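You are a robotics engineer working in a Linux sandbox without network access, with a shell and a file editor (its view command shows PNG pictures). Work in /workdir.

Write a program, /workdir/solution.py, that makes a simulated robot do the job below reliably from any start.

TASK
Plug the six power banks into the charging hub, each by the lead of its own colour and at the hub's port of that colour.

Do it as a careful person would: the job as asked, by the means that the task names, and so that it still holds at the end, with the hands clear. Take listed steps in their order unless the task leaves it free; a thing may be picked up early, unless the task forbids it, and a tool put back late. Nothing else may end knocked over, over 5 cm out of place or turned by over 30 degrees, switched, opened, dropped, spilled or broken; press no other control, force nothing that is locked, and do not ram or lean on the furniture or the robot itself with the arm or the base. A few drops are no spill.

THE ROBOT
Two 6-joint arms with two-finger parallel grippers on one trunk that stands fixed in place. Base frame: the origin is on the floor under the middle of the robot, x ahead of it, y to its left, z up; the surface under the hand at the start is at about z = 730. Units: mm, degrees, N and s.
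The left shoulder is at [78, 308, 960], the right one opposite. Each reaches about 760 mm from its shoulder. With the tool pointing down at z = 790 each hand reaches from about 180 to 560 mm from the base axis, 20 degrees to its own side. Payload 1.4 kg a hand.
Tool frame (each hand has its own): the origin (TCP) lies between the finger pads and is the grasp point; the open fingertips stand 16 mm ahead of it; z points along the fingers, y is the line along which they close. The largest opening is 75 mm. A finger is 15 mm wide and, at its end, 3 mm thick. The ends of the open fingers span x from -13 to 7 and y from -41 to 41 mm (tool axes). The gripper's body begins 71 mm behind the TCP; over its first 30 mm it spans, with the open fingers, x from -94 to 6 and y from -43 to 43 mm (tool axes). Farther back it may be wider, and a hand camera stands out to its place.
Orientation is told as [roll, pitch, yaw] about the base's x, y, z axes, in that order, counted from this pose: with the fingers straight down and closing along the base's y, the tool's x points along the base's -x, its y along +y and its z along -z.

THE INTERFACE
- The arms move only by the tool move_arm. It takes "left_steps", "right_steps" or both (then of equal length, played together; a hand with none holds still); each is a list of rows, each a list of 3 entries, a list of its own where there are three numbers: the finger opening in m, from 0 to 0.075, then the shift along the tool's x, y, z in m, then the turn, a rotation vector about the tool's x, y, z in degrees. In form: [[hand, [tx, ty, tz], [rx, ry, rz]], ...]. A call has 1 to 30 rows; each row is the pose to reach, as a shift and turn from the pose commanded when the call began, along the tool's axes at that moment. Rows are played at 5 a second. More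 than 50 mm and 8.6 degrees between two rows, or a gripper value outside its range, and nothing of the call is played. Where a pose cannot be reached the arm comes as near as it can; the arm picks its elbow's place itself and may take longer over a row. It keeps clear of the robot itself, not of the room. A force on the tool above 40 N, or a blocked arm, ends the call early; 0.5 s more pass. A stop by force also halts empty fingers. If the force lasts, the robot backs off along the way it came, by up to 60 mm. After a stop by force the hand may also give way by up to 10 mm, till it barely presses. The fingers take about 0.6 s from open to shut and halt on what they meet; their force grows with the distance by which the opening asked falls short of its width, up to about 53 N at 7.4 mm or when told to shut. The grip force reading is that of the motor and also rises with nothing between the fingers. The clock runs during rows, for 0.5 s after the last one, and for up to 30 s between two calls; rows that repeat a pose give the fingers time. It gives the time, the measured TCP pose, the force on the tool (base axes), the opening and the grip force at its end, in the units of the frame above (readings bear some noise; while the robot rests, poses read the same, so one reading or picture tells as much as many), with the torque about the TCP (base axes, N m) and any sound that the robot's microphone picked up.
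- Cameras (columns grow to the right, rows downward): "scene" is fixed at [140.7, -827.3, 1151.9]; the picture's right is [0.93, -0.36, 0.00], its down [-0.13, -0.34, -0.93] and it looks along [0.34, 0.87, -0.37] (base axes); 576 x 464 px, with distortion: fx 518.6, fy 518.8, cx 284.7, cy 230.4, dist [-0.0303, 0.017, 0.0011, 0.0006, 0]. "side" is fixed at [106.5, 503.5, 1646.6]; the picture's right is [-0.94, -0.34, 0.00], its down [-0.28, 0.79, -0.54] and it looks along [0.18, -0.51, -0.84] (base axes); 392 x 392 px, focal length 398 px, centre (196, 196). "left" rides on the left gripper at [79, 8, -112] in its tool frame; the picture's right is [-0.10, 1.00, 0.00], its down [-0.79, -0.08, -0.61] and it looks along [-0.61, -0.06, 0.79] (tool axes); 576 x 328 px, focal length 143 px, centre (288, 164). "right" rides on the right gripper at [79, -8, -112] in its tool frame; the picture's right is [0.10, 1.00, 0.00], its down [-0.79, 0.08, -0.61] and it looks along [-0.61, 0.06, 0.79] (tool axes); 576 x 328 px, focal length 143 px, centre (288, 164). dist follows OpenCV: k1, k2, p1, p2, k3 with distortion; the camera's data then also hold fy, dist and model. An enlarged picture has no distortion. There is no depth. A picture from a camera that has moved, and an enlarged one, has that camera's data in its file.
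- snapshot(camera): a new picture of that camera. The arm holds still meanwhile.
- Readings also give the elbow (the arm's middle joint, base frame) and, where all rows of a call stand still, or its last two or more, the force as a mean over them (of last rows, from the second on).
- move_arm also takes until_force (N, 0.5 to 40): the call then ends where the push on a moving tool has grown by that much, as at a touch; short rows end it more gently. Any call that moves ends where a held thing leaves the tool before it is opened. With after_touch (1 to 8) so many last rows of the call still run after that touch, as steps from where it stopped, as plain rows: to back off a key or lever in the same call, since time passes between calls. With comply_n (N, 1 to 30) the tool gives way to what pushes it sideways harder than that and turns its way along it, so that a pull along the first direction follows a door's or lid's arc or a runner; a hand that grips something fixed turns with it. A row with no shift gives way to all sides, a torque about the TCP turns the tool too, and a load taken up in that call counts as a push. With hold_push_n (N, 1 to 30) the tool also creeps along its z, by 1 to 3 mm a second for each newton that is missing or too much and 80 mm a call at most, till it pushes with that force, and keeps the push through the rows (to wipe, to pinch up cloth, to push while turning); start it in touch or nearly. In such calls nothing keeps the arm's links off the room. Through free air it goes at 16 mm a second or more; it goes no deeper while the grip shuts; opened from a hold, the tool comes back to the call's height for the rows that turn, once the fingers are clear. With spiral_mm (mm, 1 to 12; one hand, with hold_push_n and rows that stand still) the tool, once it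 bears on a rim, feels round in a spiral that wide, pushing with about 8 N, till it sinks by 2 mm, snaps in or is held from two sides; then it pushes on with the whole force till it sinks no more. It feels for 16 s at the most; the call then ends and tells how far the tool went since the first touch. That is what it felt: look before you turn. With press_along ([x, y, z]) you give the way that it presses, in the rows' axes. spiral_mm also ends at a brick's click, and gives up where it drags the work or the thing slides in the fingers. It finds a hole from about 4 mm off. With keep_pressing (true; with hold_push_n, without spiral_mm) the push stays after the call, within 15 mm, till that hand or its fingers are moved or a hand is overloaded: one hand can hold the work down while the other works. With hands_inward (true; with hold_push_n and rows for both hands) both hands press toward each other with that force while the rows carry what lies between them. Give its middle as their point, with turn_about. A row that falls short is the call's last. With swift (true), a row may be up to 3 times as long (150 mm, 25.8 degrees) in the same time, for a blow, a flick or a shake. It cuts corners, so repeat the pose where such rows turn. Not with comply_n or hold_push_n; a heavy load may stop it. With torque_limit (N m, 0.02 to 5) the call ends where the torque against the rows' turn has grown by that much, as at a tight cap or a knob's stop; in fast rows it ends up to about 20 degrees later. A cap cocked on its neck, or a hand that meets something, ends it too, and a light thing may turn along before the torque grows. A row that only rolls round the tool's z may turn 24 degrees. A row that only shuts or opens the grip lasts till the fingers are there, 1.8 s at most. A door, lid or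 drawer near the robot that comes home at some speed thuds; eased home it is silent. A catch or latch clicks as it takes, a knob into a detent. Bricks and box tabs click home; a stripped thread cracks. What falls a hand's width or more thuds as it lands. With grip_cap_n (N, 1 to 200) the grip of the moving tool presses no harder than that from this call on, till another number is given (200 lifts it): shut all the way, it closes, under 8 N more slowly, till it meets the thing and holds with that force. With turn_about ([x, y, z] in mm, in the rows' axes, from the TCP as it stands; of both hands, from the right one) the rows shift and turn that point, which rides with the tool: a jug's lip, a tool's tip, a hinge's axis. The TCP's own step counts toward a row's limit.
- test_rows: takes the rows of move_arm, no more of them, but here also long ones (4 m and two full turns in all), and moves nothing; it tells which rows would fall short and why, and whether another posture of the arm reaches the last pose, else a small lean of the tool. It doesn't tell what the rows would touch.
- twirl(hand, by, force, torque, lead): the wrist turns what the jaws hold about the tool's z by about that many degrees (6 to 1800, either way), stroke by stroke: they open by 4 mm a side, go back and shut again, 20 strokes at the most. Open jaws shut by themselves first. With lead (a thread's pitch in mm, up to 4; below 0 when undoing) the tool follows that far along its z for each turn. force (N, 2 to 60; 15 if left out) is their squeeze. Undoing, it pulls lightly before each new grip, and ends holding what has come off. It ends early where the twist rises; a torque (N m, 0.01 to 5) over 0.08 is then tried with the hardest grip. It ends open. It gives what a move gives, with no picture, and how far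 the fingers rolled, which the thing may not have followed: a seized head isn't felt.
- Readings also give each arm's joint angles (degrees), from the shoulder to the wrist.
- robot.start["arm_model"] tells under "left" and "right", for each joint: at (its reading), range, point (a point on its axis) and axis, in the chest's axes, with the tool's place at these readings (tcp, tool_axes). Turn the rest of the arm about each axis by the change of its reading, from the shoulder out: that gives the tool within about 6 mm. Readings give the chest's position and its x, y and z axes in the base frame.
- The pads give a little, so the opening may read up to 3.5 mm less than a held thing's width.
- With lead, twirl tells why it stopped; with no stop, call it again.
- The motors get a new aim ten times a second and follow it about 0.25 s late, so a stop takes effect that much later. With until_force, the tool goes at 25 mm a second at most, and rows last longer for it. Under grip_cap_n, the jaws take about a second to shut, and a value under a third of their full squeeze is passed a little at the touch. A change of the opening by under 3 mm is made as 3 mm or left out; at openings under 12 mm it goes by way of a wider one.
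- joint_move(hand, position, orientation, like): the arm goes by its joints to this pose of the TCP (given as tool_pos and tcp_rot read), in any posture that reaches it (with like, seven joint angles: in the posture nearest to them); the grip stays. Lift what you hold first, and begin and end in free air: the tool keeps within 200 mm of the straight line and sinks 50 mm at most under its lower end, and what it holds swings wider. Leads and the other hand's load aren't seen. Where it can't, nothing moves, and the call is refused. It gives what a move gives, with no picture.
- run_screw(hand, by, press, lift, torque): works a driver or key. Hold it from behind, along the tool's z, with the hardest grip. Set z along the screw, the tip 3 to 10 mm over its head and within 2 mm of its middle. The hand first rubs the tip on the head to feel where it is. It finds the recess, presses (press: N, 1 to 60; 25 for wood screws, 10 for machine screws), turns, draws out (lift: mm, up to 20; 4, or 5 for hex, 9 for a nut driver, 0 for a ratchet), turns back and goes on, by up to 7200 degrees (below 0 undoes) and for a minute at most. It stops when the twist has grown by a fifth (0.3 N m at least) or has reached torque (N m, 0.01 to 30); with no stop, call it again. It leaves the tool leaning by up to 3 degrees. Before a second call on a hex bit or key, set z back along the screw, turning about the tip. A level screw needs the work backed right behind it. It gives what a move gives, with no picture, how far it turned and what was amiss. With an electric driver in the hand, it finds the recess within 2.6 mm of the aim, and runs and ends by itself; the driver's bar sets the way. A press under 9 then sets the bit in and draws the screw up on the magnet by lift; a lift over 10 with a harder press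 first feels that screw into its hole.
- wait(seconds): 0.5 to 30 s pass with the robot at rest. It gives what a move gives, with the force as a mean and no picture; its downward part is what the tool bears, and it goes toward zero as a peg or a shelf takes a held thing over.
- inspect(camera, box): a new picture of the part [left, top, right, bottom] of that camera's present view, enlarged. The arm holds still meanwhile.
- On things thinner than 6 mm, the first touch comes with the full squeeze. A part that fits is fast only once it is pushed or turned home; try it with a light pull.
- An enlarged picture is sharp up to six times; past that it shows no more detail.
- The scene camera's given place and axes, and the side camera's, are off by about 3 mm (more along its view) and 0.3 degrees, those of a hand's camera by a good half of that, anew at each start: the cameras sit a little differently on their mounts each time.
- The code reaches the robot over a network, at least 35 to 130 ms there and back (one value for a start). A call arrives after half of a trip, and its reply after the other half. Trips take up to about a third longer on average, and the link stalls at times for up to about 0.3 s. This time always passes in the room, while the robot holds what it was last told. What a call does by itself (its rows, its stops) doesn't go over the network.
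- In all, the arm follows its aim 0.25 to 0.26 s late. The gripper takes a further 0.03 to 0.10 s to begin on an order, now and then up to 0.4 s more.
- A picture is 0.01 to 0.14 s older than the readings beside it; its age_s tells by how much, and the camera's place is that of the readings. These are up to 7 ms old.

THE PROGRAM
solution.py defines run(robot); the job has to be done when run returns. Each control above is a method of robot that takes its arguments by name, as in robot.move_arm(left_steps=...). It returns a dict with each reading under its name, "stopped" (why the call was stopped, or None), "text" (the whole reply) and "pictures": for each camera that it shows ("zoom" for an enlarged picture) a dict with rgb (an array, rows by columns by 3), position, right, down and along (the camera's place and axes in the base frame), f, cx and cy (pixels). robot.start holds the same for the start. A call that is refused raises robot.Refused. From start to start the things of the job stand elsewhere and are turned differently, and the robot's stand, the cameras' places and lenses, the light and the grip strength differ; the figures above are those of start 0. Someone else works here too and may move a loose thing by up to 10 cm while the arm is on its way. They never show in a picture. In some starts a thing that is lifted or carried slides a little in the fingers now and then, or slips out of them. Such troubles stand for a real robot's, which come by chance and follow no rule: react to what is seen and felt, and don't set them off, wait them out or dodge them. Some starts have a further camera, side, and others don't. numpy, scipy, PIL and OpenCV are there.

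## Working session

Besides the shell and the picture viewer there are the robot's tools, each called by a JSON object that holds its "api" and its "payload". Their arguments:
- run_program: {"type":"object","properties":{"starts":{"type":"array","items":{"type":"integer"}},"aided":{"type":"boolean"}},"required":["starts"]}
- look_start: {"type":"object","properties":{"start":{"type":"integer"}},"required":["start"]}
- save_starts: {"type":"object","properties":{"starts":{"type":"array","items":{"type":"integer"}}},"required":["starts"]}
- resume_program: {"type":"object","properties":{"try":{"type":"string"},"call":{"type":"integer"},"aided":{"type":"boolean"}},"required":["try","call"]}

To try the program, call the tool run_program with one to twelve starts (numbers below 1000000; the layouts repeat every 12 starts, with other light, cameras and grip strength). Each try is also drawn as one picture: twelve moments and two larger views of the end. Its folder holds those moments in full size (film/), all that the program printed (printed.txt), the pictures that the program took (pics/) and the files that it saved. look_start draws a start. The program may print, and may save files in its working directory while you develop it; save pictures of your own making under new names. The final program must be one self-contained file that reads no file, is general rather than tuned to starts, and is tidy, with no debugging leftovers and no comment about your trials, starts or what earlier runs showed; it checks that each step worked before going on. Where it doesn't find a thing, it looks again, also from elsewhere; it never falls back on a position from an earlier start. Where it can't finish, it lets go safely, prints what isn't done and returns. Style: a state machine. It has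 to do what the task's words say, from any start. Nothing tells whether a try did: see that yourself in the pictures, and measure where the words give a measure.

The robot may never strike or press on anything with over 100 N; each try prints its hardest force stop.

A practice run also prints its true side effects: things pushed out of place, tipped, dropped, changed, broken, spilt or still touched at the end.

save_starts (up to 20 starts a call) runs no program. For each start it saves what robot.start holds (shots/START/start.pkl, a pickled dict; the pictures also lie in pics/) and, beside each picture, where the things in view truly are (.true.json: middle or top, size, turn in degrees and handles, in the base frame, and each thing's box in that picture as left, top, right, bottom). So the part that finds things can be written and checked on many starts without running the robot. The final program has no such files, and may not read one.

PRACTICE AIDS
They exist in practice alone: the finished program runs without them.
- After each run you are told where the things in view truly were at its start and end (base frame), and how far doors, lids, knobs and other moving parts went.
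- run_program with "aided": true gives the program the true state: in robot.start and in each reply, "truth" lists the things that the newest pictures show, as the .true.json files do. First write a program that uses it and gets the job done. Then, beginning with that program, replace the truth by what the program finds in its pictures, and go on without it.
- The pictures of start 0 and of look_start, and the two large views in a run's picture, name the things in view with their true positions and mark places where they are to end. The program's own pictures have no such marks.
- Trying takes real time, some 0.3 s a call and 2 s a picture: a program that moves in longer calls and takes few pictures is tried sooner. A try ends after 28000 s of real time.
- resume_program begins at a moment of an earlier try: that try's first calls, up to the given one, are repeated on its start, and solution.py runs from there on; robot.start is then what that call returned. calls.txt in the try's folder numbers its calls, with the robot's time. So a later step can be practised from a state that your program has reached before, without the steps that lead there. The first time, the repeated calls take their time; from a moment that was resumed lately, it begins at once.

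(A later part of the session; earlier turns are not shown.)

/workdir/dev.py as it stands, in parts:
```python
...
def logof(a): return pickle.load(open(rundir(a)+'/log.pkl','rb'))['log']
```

View /workdir/v/m.png

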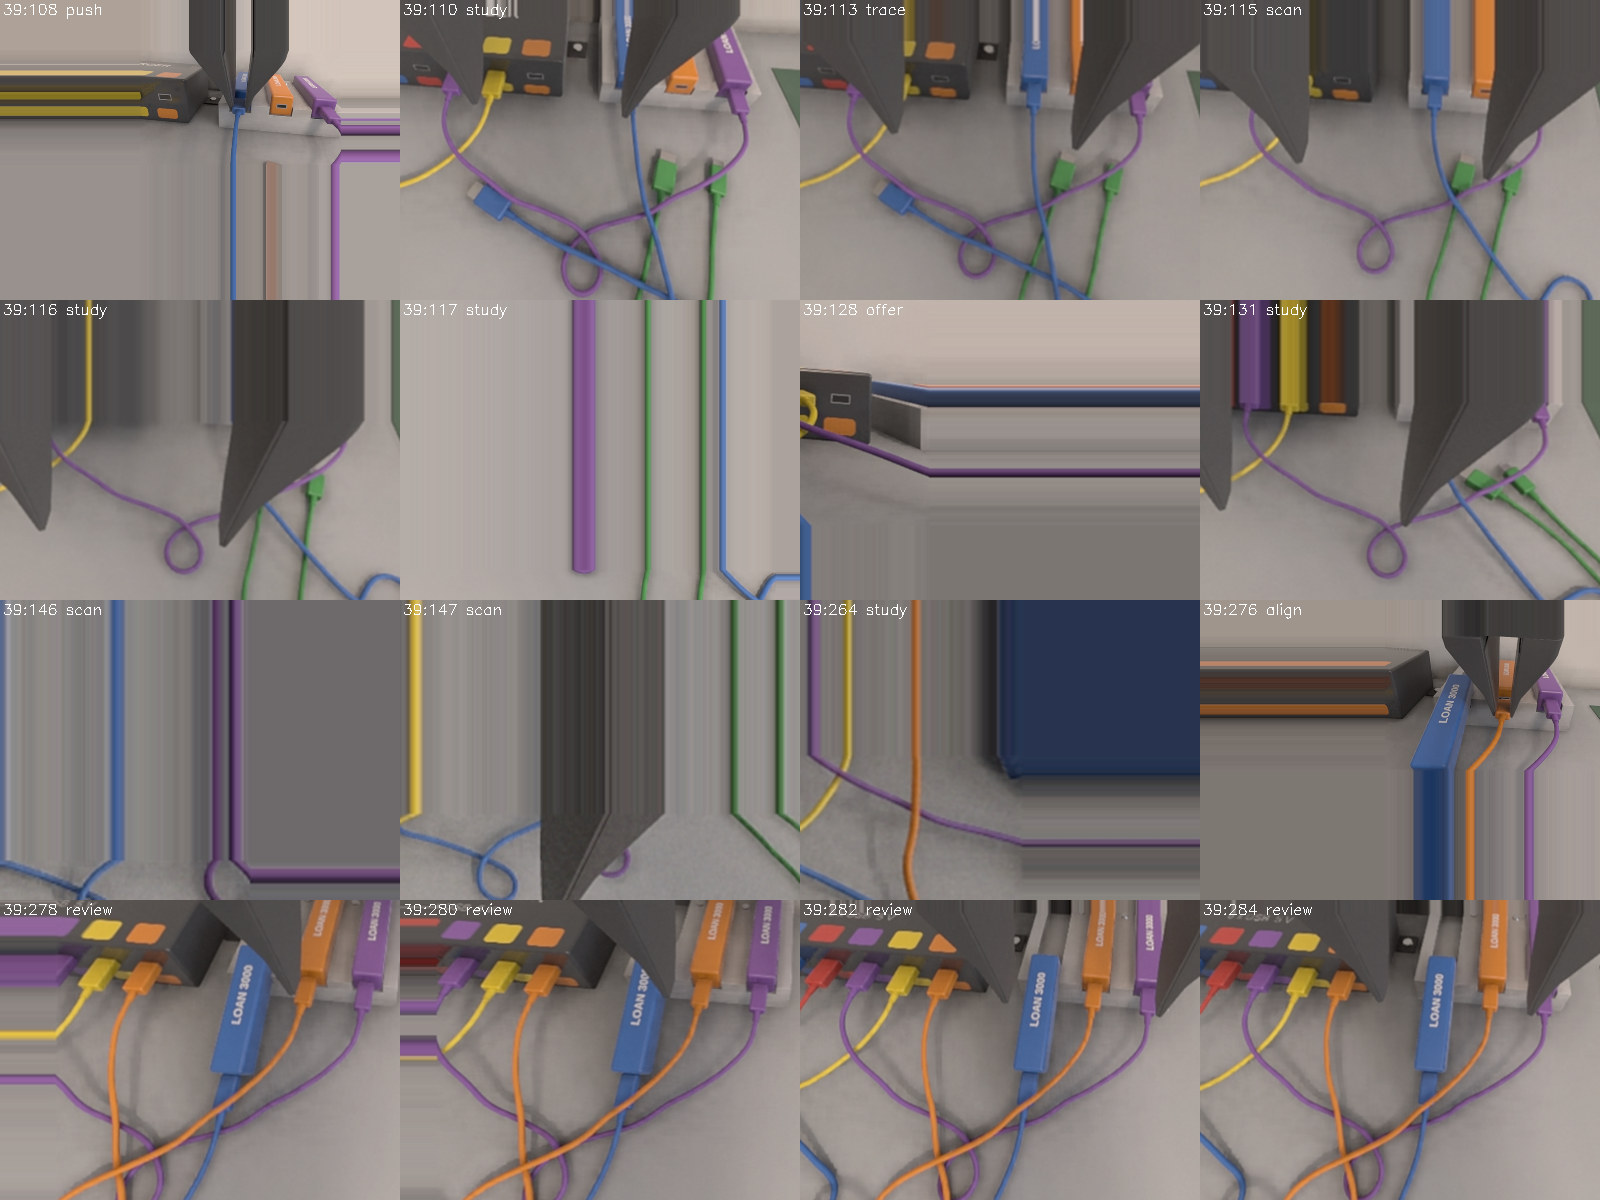

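```bash
cd /workdir; cat e27.py | head -30; python - <<'EOF'
from dev import *
L=logof('042_start39')
print([(i,L[i]['tag'][:2],int(L[i]['T'][1,3])) for i in range(178,235) if L[i]['f']<300])
EOF
python e27.py 042_start39:182-187 042_start39:188-197 042_start39:199-203 042_start39:205-207 042_start39:209-210 042_start39:222-227
```

```text
# e27.py RUN:i-j ... ortho mosaics of the wide views in these ranges
from dev import *
ims=[];C={}
for a in sys.argv[1:]:
    r,ij=a.split(':'); i,j=map(int,ij.split('-'))
    if r not in C: C={r:logof(r)}
    x,y=np.mgrid[30:-380:-1.,340:-400:-1.]; P=np.stack([x,y,0*x+3],-1)
    out=np.zeros(x.shape+(3,),np.uint8); best=np.full(x.shape,1e9)
    for l in C[r][i:j+1]:
        if l['f']>300: continue
        v=view_of(l); px=v.project(P).astype(np.float32)
        im=cv2.remap((255*(v.rgb/255.)**.7).astype(np.uint8),px,None,cv2.INTER_LINEAR)
        fing=np.zeros(v.kind.shape,np.uint8)
        for f in v.fingers: cv2.fillConvexPoly(fing,cv2.convexHull(np.clip(v.project(carry(v.T,f)),-2e4,2e4).astype(np.int32)),1)
        ok=(px[...,0]>0)&(px[...,0]<575)&(px[...,1]>0)&(px[...,1]<327)
        d=np.where(ok,norm(P-v.T[:3,3],axis=-1)+500.*cv2.remap(fing,px,None,cv2.INTER_NEAREST),1e9)
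        m=d<best; out[m]=im[m]; best[m]=d[m]
    cv2.putText(out,a[9:],(2,400),0,.6,(255,255,255)); ims.append(out)
sheet(ims,2)
[(179, 'sc', 210), (180, 'sc', 58), (181, 'sc', 43), (182, 'sc', -207), (183, 'sc', -208), (184, 'sc', -275), (185, 'sc', 209), (186, 'tr', -228), (187, 'tr', -227), (189, 'sc', -208), (190, 'sc', -113), (191, 'sc', -95), (192, 'sc', 209), (193, 'sc', 210), (194, 'sc', 10), (195, 'sc', -209), (196, 'tr', -254), (197, 'tr', -254), (199, 'sc', -129), (200, 'st', -141), (202, 'tr', -135), (203, 'tr', -158), (205, 'sc', -129), (206, 'tr', -147), (207, 'tr', -163), (209, 'sc', -149), (210, 'st', -48), (212, 'ho', -51), (223, 'sc', 53), (224, 'st', 70), (226, 'tr', 47), (227, 'tr', 84), (229, 'sc', 109), (230, 'st', 91), (232, 'ho', 213)]
```

View /workdir/v/m.png

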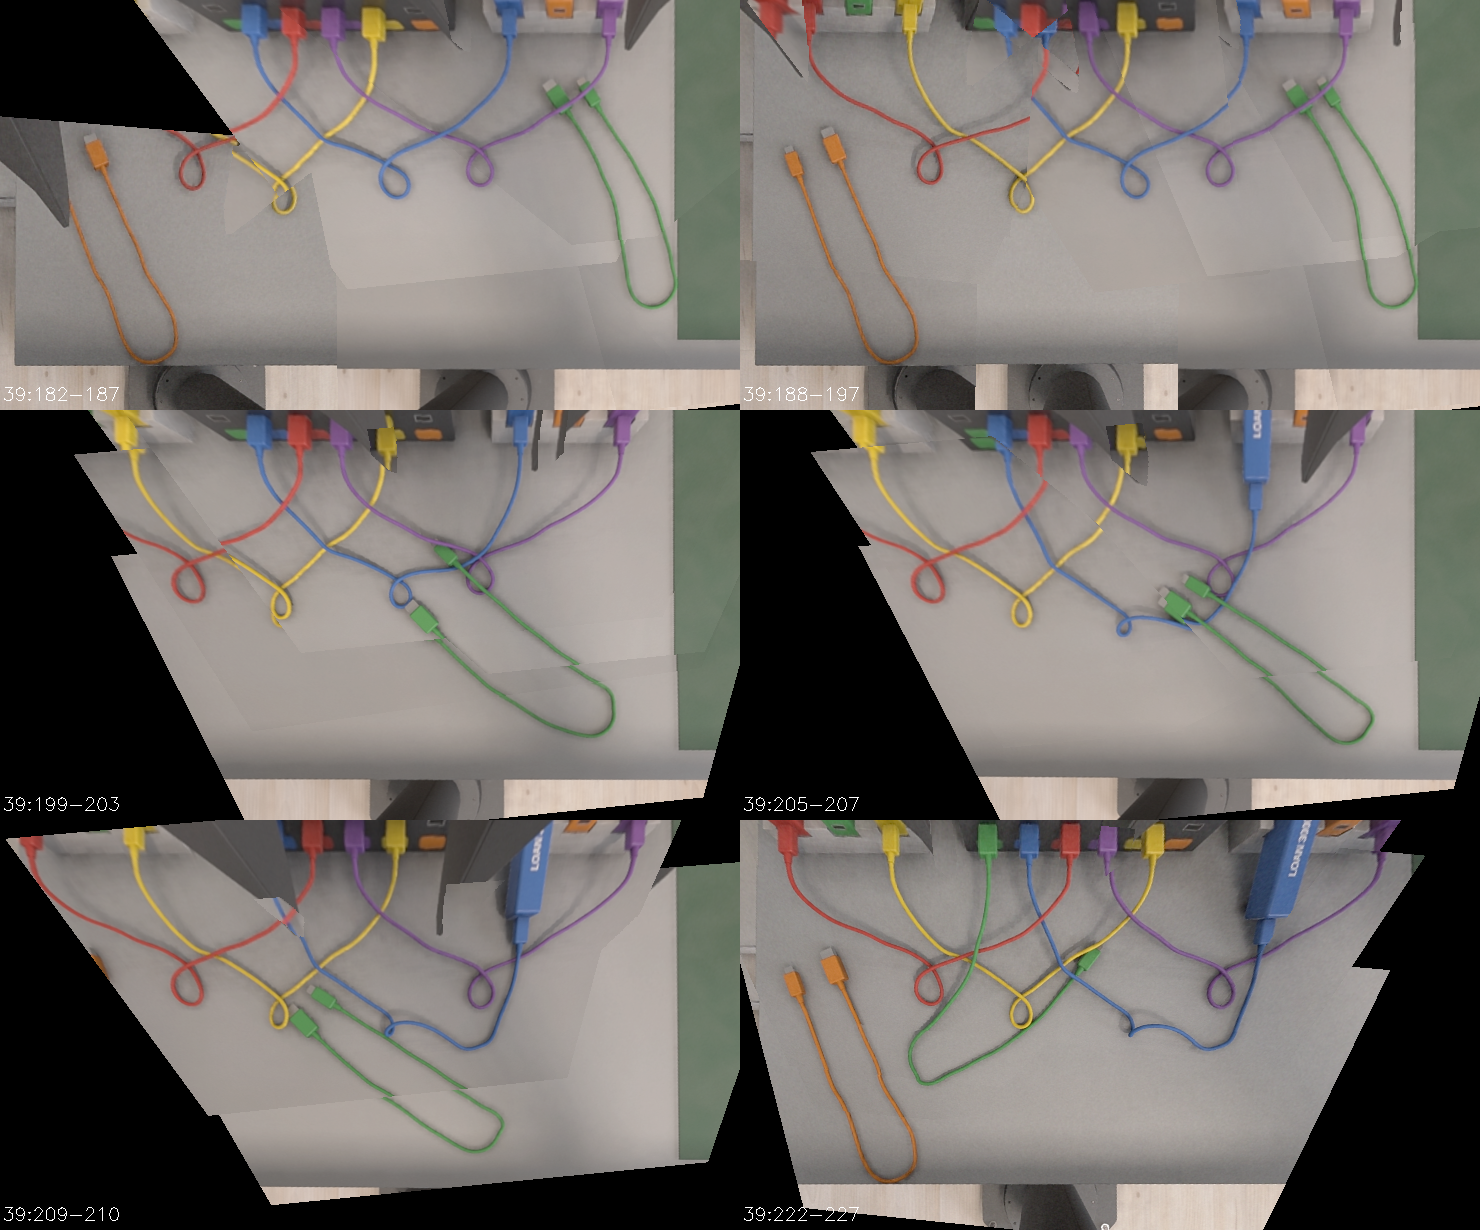

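```bash
cd /workdir; python e27.py 042_start26:57-64 042_start26:66-75 042_start26:77-87 042_start26:89-91 042_start26:108-110 042_start26:153-160; awk '/@163/,/@323/' runs/042_start26/out.txt | cut -c1-260
```

```text
> trace blue small plug @163 197s
  hoist left [-107.6 73.9] [-301.3 -42.6] [-310.0 60.0] cost 2.4 hook 37 [-80.0 82.0] hang 230 yaw 49>0 spot -40 #64
  pinch 3.2 [-4.3 -8.3 0.0] [-0.8 -0.5 5.8]
  pulled 3.2
> scan  @181 246s
choose b bL(-99,9,-10):10.1 bS(-173,8,39):3.3
> study blue large plug @201 269s
  lost #76
TROUBLE it is not where it was seen 
> scan  @206 274s
choose byrog gL(-98,-244,-5):2.8 gS(-107,-290,-4):0.2 bL(-99,9,-11):9.3 bS(-172,9,39):3.3 rL(-71,196,19):0.0 rS(-56,155,18):-0.0 yL(-80,31,24):1.2b16 yS(-66,-5,0):0.4b62 oL(-163,209,-2):0.0 oS(-164,250,-3):0.5
> study blue large plug @222 294s
  study [-99.1 6.8 4.4] [0.1 0.3 -5.7] 0.91 #85
  awkward 10.5 0
> trace blue large plug @225 297s
  hoist right [-99.1 6.8] [-281.1 47.2] [-290.0 -80.0] cost 3.9 hook 0 [-171.2 69.9] hang 190 yaw -179>45 spot 90 #87
  pinch 2.7 [11.1 -1.1 0.0] [3.6 -4.4 5.4]
  pulled 2.7
> scan  @301 353s
choose b bL(-172,58,75):3.0 bS(-194,117,94):2.8
> study blue large plug @303 355s
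  study [-156.5 68.4 4.4] [-0.6 0.0 177.9] 1.33 #91
  grasp right (array([6.0, -0.0]), np.float64(180.0)) tilt 0 play 14 sweep 0 cost 3.0 snag 0 shove 0 drop [-152.0 -28.0] -126
  lying 0.72 [2.2 0.3 3.6] 8.0 [-0.1 -0.6 178.8] corner [5.9 4.7 53.5] #93
  err [-0.4 -2.0 -1.5]
  lying 0.71 [-0.0 0.6 -0.9] 7.1 [-0.3 -13.2 -179.6] corner [-1.0 -2.4 0.3] #94
  gap 14.9 [0.3 0.2 -0.1]
> scan  @321 377s
choose b bL(-162,-26,-138):0.0 bS(-189,115,107):2.8
> study blue large plug @323 380s
```

View /workdir/v/m.png

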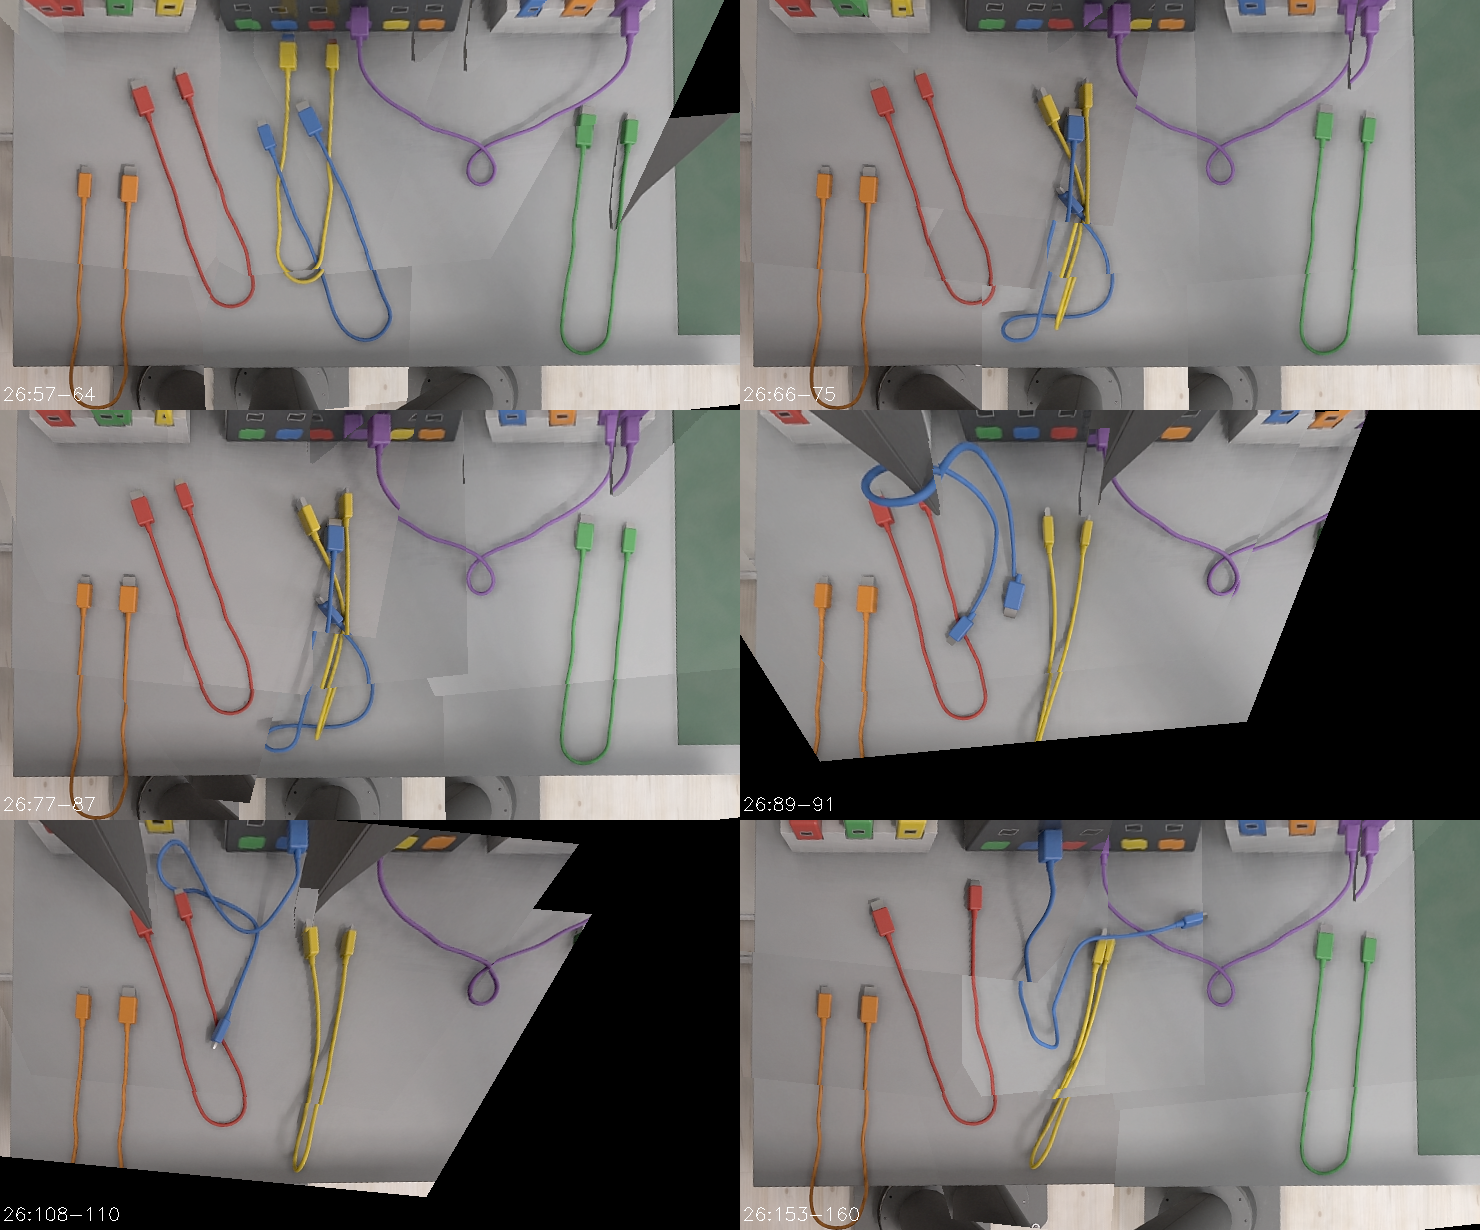

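```bash
cd /workdir && cp -r src src_042 && ls && wc -l src/* && cat src/a_geom.py src/b_vision.py
```

```text
ba.pkl
core.py
dev.py
dry.py
e1.py
e10.py
e11.py
e12.py
e13.py
e14.py
e15.py
e16.py
e17.py
e18.py
e19.py
e2.py
e20.py
e21.py
e22.py
e23.py
e24.py
e25.py
e26.py
e27.py
e28.py
e29.py
e3.py
e30.py
e31.py
e32.py
e33.py
e34.py
e4.py
e41.py
e42.py
e43.py
e44.py
e45.py
e46.py
e47.py
e48.py
e49.py
e5.py
e50.py
e6.py
e7.py
e8.py
e9.py
ed.py
ed38.py
ed39.py
ed40.py
ed41.py
ed42.py
ed43.py
fitlib.py
held020.pkl
hue.py
last.sh
lib0.py
mk.py
mk.sh
mkres.py
mont.py
pics
plot.py
pnp.pkl
r1.py
runs
shots
solution.py
src
src_020
src_023
src_026
src_030
src_031
src_033
src_035
src_036
src_041
src_042
src_old
start0
t1.py
t10.py
t11.py
t2.py
t3.py
t4.py
t5.py
t6.py
t7.py
t8.py
t9.py
v
vis0.py
x1.py
x2.py
x3.py
x4.py
x5.py
xm.py
z_log.py
   110 src/a_geom.py
   230 src/b_vision.py
    73 src/c_things.py
   190 src/d_arm.py
    80 src/e_survey.py
   191 src/f_plugs.py
   197 src/g_grasp.py
   898 src/h_job.py
  1969 total
"""Plugs six power banks into the charging hub, each by the lead of its colour and at the port of its colour.

Job, at the end of this file, is the state machine. Its states follow each other like this:

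    survey > scan > choose > study > hover > descend > take > lift > offer > align > push > release > scan
    a plug that is hidden, or whose lead lies under another:   trace > pinch > pull > scan
    a plug that is out of reach, or sits badly in the hand:    lift or offer > shift > scan
    a plug that misses its port:                               align or push > withdraw > offer
    when all are in, or one is in doubt:                       review > regrip > push, and at last finish
    after any step that did not work:                          recover > scan

Everything is found in the pictures of the two hand cameras. Units are mm, degrees and N.
"""
from itertools import permutations, product

import cv2
import numpy as np
from numpy.linalg import inv, norm
from scipy.optimize import least_squares
from scipy.spatial import KDTree
from scipy.spatial.transform import Rotation


# ---------------------------------------------------------------- poses

def turn(vector):
    return Rotation.from_rotvec(vector, degrees=True).as_matrix()


def turn_of(T):
    return Rotation.from_matrix(T[:3, :3]).as_rotvec(degrees=True)


def euler(roll=0.0, pitch=0.0, yaw=0.0):
    return Rotation.from_euler('xyz', [roll, pitch, yaw], degrees=True).as_matrix()


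def angles(T):
    return Rotation.from_matrix(T[:3, :3]).as_euler('xyz', degrees=True)


def pose(place=(0, 0, 0), axes=None):
    T = np.eye(4)
    T[:3, 3] = place
    if axes is not None:
        T[:3, :3] = axes
    return T


def carry(T, points):
    return np.asarray(points) @ T[:3, :3].T + T[:3, 3]


def tool(place, tilt, yaw=0.0, roll=0.0):
    """A tool pose whose fingers point down, and forward by tilt degrees."""
    return pose(place, euler(roll, 0, yaw) @ euler(0, -tilt) @ np.diag([-1.0, 1.0, -1.0]))


def between(A, B, share):
    return pose(A[:3, 3] + share * (B[:3, 3] - A[:3, 3]), turn(share * turn_of(B @ inv(A))) @ A[:3, :3])


def heading(yaws):
    """The level unit vectors that point along these yaws."""
    return np.stack([np.cos(np.radians(yaws)), np.sin(np.radians(yaws)), np.zeros_like(yaws)], -1)


def yaw_of(vectors):
    return np.degrees(np.arctan2(vectors[..., 1], vectors[..., 0]))


def wrap(degrees, period=360):
    return (degrees + period / 2) % period - period / 2


class Chain:
    """The kinematics of one arm, in the base frame."""
    JOINTS = [0, 1, 3, 4, 5, 6]

    def __init__(self, model, chest):
        self.zero = np.array(model['at'])[self.JOINTS]
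        self.limits = np.array(model['range'])[self.JOINTS]
        self.points = carry(chest, np.array(model['point'])[self.JOINTS])
        axes = np.array(model['axis'])[self.JOINTS] @ chest[:3, :3].T
        self.axes = axes / norm(axes, axis=1, keepdims=True)
        self.home = chest @ pose(model['tcp'], Rotation.from_matrix(np.transpose(model['tool_axes'])).as_matrix())

    def links(self, q):
        """The tool's pose, and each joint's axis and a point on it."""
        T, axes, points = np.eye(4), [], []
        for R, axis, point in zip(turn(self.axes * (q - self.zero)[:, None]), self.axes, self.points):
            axes.append(T[:3, :3] @ axis)
            points.append(carry(T, point))
            T = T @ pose(point - R @ point, R)
        return T @ self.home, np.array(axes), np.array(points)

    def forward(self, q):
        return self.links(q)[0]

    def solve(self, goal, q):
        """The joint angles near q that come closest to the goal, and by how much they miss it."""
        for _ in range(30):
            T, axes, points = self.links(q)
            error = np.r_[goal[:3, 3] - T[:3, 3], 4 * turn_of(goal @ inv(T))]
            if norm(error) < 0.005:
                break
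            J = np.r_[np.radians(np.cross(axes, T[:3, 3] - points).T), 4 * axes.T]
            step = np.linalg.solve(J.T @ J + 0.02 * np.eye(6), J.T @ error)
            q = np.clip(q + step * min(1, 20 / abs(step).max()), *self.limits.T)
        return q, norm(error)


# ---------------------------------------------------------------- pictures

COLOURS = ('red', 'orange', 'yellow', 'green', 'blue', 'purple')
HUES = np.array([2.0, 23.0, 46.0, 124.0, 221.0, 275.0])
HUE_SPANS = np.array([11.0, 11.0, 12.0, 35.0, 25.0, 25.0])
GAMMA = 1.8
BARE, UNSEEN = -1, -2  # the kinds of pixels that show no colour


def colour_cast(rgb):
    """The gain of each channel, judged by the grey parts of a picture."""
    image = rgb.astype(np.float32)
    high, low = image.max(2), image.min(2)
    grey = image[(high > 60) & (high < 235) & (high - low < 0.3 * high)]
    return np.median(grey / grey.mean(1, keepdims=True), 0)


class View:
    """A picture with its colours sorted. T is the camera's pose in the station's frame."""

    def __init__(self, picture, cast):
        self.rgb = picture['rgb']
        self.f, self.centre = picture['f'], np.array([picture['cx'], picture['cy']])
        axes = np.stack([picture['right'], picture['down'], picture['along']], 1)
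        self.read = self.T = pose(picture['position'], Rotation.from_matrix(axes).as_matrix())
        balanced = (self.rgb / cast).astype(np.float32)
        smooth = cv2.GaussianBlur(balanced, (0, 0), 0.6)
        self.hue, saturation, value = cv2.split(cv2.cvtColor(smooth / 255, cv2.COLOR_RGB2HSV))
        self.purity = saturation * value / (value + 0.06)
        off = abs(wrap(self.hue[..., None] - HUES.astype(np.float32)))
        vivid = (self.purity > 0.28) & (saturation * value > 0.06) & (off.min(2) < 25)
        self.kind = np.where(vivid, off.argmin(2), BARE).astype(np.int8)
        self.light = cv2.GaussianBlur((balanced / 160) ** GAMMA * (160 / GAMMA), (0, 0), 0.6)
        self.tinted = {None: np.dstack([self.light, smooth.min(2)])}

    def layers(self, colour):
        """The light of each pixel, and how purely it shows that colour; for None, how white it is."""
        if colour not in self.tinted:
            share = np.clip((HUE_SPANS[colour] - abs(wrap(self.hue - HUES[colour]))) / 6 + 0.5, 0, 1)
            self.tinted[colour] = np.dstack([self.light, self.purity * share]).astype(np.float32)
        return self.tinted[colour]

    def foreign(self, colour):
        """Which pixels show another colour than that, or lie right beside such."""
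        return cv2.dilate(((self.kind >= 0) & (self.kind != colour)).astype(np.uint8), np.ones((5, 5)))

    def masked(self, solids):
        """The kind of each pixel, without what shows of the fingers and of these solids."""
        kind = self.kind.copy()
        for solid in solids + [carry(self.T, finger) for finger in self.fingers]:
            if carry(inv(self.T), solid)[:, 2].min() > 5:
                corners = np.clip(self.project(solid), -2e4, 2e4).astype(np.int32)
                cv2.fillConvexPoly(kind, cv2.convexHull(corners), UNSEEN)
        return kind

    def project(self, points, T=None):
        seen = carry(inv(self.T if T is None else T), points)
        return seen[..., :2] / np.maximum(seen[..., 2:], 1.0) * self.f + self.centre

    def kinds_of(self, pixels, solids=None):
        """The kinds of a grid of pixels. With solids, those and the fingers count as unseen."""
        kind = self.kind if solids is None else self.masked(solids)
        return cv2.remap(kind, pixels.astype(np.float32), None, cv2.INTER_NEAREST, borderValue=UNSEEN)

    def kinds_at(self, places, solids=None):
        return self.kinds_of(self.project(places), solids)

    def on_level(self, pixels, z):
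        """Where the rays of these pixels meet the level z."""
        flat = (np.asarray(pixels, float) - self.centre) / self.f
        rays = flat @ self.T[:3, :2].T + self.T[:3, 2]
        return self.T[:3, 3] + rays * (z - self.T[2, 3]) / np.minimum(rays[..., 2:], -1e-3)

    def patches(self):
        """The colour and the middle of each whole, four-cornered patch."""
        found = []
        for colour in range(len(COLOURS)):
            count, index, stats, _ = cv2.connectedComponentsWithStats((self.kind == colour).astype(np.uint8))
            for i, (x, y, w, h, area) in enumerate(stats[1:count], 1):
                if area < 25 or min(x, y) < 3 or x + w > index.shape[1] - 3 or y + h > index.shape[0] - 3:
                    continue
                m = cv2.moments((index[y:y + h, x:x + w] == i).astype(np.uint8))
                fill = area ** 2 / (12 * np.sqrt(max(m['mu20'] * m['mu02'] - m['mu11'] ** 2, 1e-6)))
                if 0.97 < fill < 1.08:
                    found.append((colour, np.array([x + m['m10'] / area, y + m['m01'] / area])))
        return found


def rounded_box(low, high, radius):
    """Points whose hull is a box, or a flat plate, with rounded edges."""
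    low, high = np.array(low, float), np.array(high, float)
    radii = np.minimum(radius, (high - low) / 2)
    arc = np.radians(np.linspace(0, 90, 5))
    ball = np.array([[np.cos(u) * np.cos(v), np.sin(u) * np.cos(v), np.sin(v)] for u in arc for v in arc])
    if radius and not radii.all():
        ball = np.zeros((5, 3))
        ball[:, radii > 0] = np.stack([np.cos(arc), np.sin(arc)], 1)
    signs = np.array(np.meshgrid(*[[-1, 1]] * 3)).reshape(3, -1, 1).transpose(1, 2, 0)
    points = (low + high) / 2 + signs * ((high - low) / 2 - radii + ball * radii)
    return np.unique(points.reshape(-1, 3).round(3), axis=0)


class Part:
    """A convex solid of one colour, a hole in that colour, or (with no colour) a thin bright rim.

    A buried part may have cables on it, so its edges against other colours don't count.
    """

    def __init__(self, solid, colour, hole=False, shown=None, faint=0.25, buried=False):
        self.solid, self.colour, self.sign = solid, colour, -1 if hole else 1
        self.shown, self.faint, self.buried = shown, faint, buried

    def outline(self, view, T, spacing=1.5):
        """Points on the silhouette: in the part's frame, in the picture, their normals, pixels per mm."""
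        seen = carry(inv(view.T) @ T, self.solid)
        if seen[:, 2].min() < 25:
            return None
        pixels = seen[:, :2] / seen[:, 2:] * view.f + view.centre
        size = np.array(view.kind.shape[::-1])
        if (pixels.max(0) < 0).any() or (pixels.min(0) > size).any():
            return None
        ring = cv2.convexHull(pixels.astype(np.float32), returnPoints=False)[:, 0]
        ring = np.r_[ring, ring[0]]
        run = np.r_[0, np.cumsum(norm(np.diff(pixels[ring], axis=0), axis=1))]
        step = max(spacing * view.f / seen[:, 2].mean(), 2.0)
        marks = np.arange(step / 2, run[-1], step)
        i = np.searchsorted(run, marks) - 1
        a, b, t = ring[i], ring[i + 1], (marks - run[i]) / (run[i + 1] - run[i])
        t = t / seen[b, 2] / (t / seen[b, 2] + (1 - t) / seen[a, 2])
        points = self.solid[a] + t[:, None] * (self.solid[b] - self.solid[a])
        side = pixels[b] - pixels[a]
        normals = side[:, ::-1] * [1, -1] / norm(side, axis=1, keepdims=True)
        scale = view.f / (seen[a, 2] + t * (seen[b, 2] - seen[a, 2]))
        pixels = view.project(carry(T, points))
        keep = (pixels > 5).all(1) & (pixels < size - 6).all(1)
        if self.shown:
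            keep &= self.shown(points)
        return (points[keep], pixels[keep], normals[keep], scale[keep]) if keep.any() else None


class Edges:
    """The outline of a part as it is found in a view, within reach mm of where it is expected."""

    def __init__(self, view, part, outline, reach):
        points, pixels, normals, scale = outline
        span = int(max(2, np.ceil(reach * scale.mean())))
        flank = int(np.clip(round(0.5 * scale.mean()), 2, 3))
        steps = np.arange(-span - flank - 1, span + flank + 2)
        across = pixels[:, None] + steps[:, None] * normals[:, None] * part.sign
        along = normals[:, None, ::-1] * [-1, 1]
        layers = sum(cv2.remap(view.layers(part.colour), (across + k * along).astype(np.float32), None,
                               cv2.INTER_LINEAR, borderMode=cv2.BORDER_REPLICATE) for k in (-1, 0, 1)) / 3
        profile, mid = layers[..., 3], np.arange(flank + 1, len(steps) - flank - 1)
        if part.colour is None:
            far = max(2, round(1.1 * scale.mean()))
            ground = np.maximum(*[profile[:, np.clip(mid + k, 0, len(steps) - 1)] for k in (-far, far)])
            peak = cv2.GaussianBlur(profile, (0, 1), max(0.6, 0.25 * scale.mean()))
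            good = peak[:, mid] - ground > 5 + 0.08 * ground
            strength = 1.0
        else:
            peak = norm(np.gradient(layers[..., :3], axis=1), axis=2)
            inner, outer = profile[:, mid - flank], profile[:, mid + flank]
            good = (inner > part.faint) & (inner - outer > 0.6 * part.faint) & (outer < 0.6 * inner)
            strength = peak[:, mid] * (inner - outer)
        hidden = np.zeros(good.shape, bool)
        if part.buried:
            hidden = cv2.remap(view.foreign(part.colour), across.astype(np.float32), None, cv2.INTER_NEAREST)[:, mid + 1] > 0
        good &= ~hidden & (peak[:, mid] >= peak[:, mid - 1]) & (peak[:, mid] > peak[:, mid + 1])
        best = mid[np.where(good, strength / (1 + (2 * steps[mid] / span) ** 2), -1).argmax(1)]
        a, b, c = (peak[np.arange(len(best)), best + k] for k in (-1, 0, 1))
        shift = (steps[best] + np.clip(0.5 * (a - c) / np.minimum(a - 2 * b + c, -1e-3), -0.6, 0.6)) * part.sign
        found = good.any(1)
        self.view, self.part, self.sought = view, part, len(found) - 0.7 * (hidden[:, span] & ~found).sum()
        self.points, self.normals, self.scale = points[found], normals[found], scale[found]
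        self.pixels = (pixels + shift[:, None] * normals)[found]

    def misfit(self, T):
        return ((self.view.project(carry(T, self.points)) - self.pixels) * self.normals).sum(1)


def drift(view, parts, reach=24):
    """Places on the outlines of these parts, and the pixels at which their colours show best, within reach mm."""
    shifts, scores, places, pixels = None, 0, [], []
    for part in parts:
        if part.colour is not None and part.sign > 0 and (outline := part.outline(view, pose(), 4)):
            points, expected, normals, scale = outline
            if shifts is None:
                shifts = np.mgrid[-reach:reach:33j, -reach:reach:33j].reshape(2, -1, 1).transpose(1, 2, 0) * scale.mean()
            inner, outer = (view.kinds_of(shifts + expected + side * normals * scale[:, None]) for side in (-1.6, 1.6))
            scores += ((inner == part.colour) & (outer != part.colour)).sum(1)
            places.append(points)
            pixels.append(expected)
    if not places:
        return np.zeros((0, 3)), np.zeros((0, 2))
    return np.concatenate(places), np.concatenate(pixels) + shifts[scores.argmax()]


class Fit:
    """Finds the numbers x, each within about its spread of zero, that lay the parts onto the views.

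    place(x, view) gives the pose of the parts for that view.
    """

    def __init__(self, views, parts, place, spread, reaches):
        spread = np.asarray(spread, float)
        self.x, self.matched, self.share, self.edges = np.zeros(len(spread)), 0, 0.0, []
        for reach in reaches:
            self.edges = [Edges(view, part, outline, reach) for view in views for part in parts
                          if (outline := part.outline(view, place(self.x, view)))]
            if not sum(len(edges.points) for edges in self.edges):
                self.matched, self.share = 0, 0.0
                return

            def misfit(x):
                poses = {view: place(x, view) for view in views}
                return np.concatenate([edges.misfit(poses[edges.view]) for edges in self.edges])

            scale = np.concatenate([edges.scale for edges in self.edges])
            start = misfit(self.x)
            J = np.stack([(misfit(self.x + 0.02 * d) - start) / 0.02 for d in np.diag(spread)], 1)
            step = np.zeros(len(spread))
            for softness in (0.6, 0.4, 0.25, 0.25):
                weight = 1.5 / (1 + ((start + J @ step) / np.maximum(softness * reach * scale, 0.4)) ** 2) ** 2
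                step = -np.linalg.solve((J.T * weight) @ J + np.eye(len(spread)),
                                        (J.T * weight) @ start + self.x / spread)
            self.x = self.x + step * spread
            self.matched = int((abs(start + J @ step) < np.maximum(0.3 * scale, 0.7)).sum())
            self.share = self.matched / sum(edges.sought for edges in self.edges)
```

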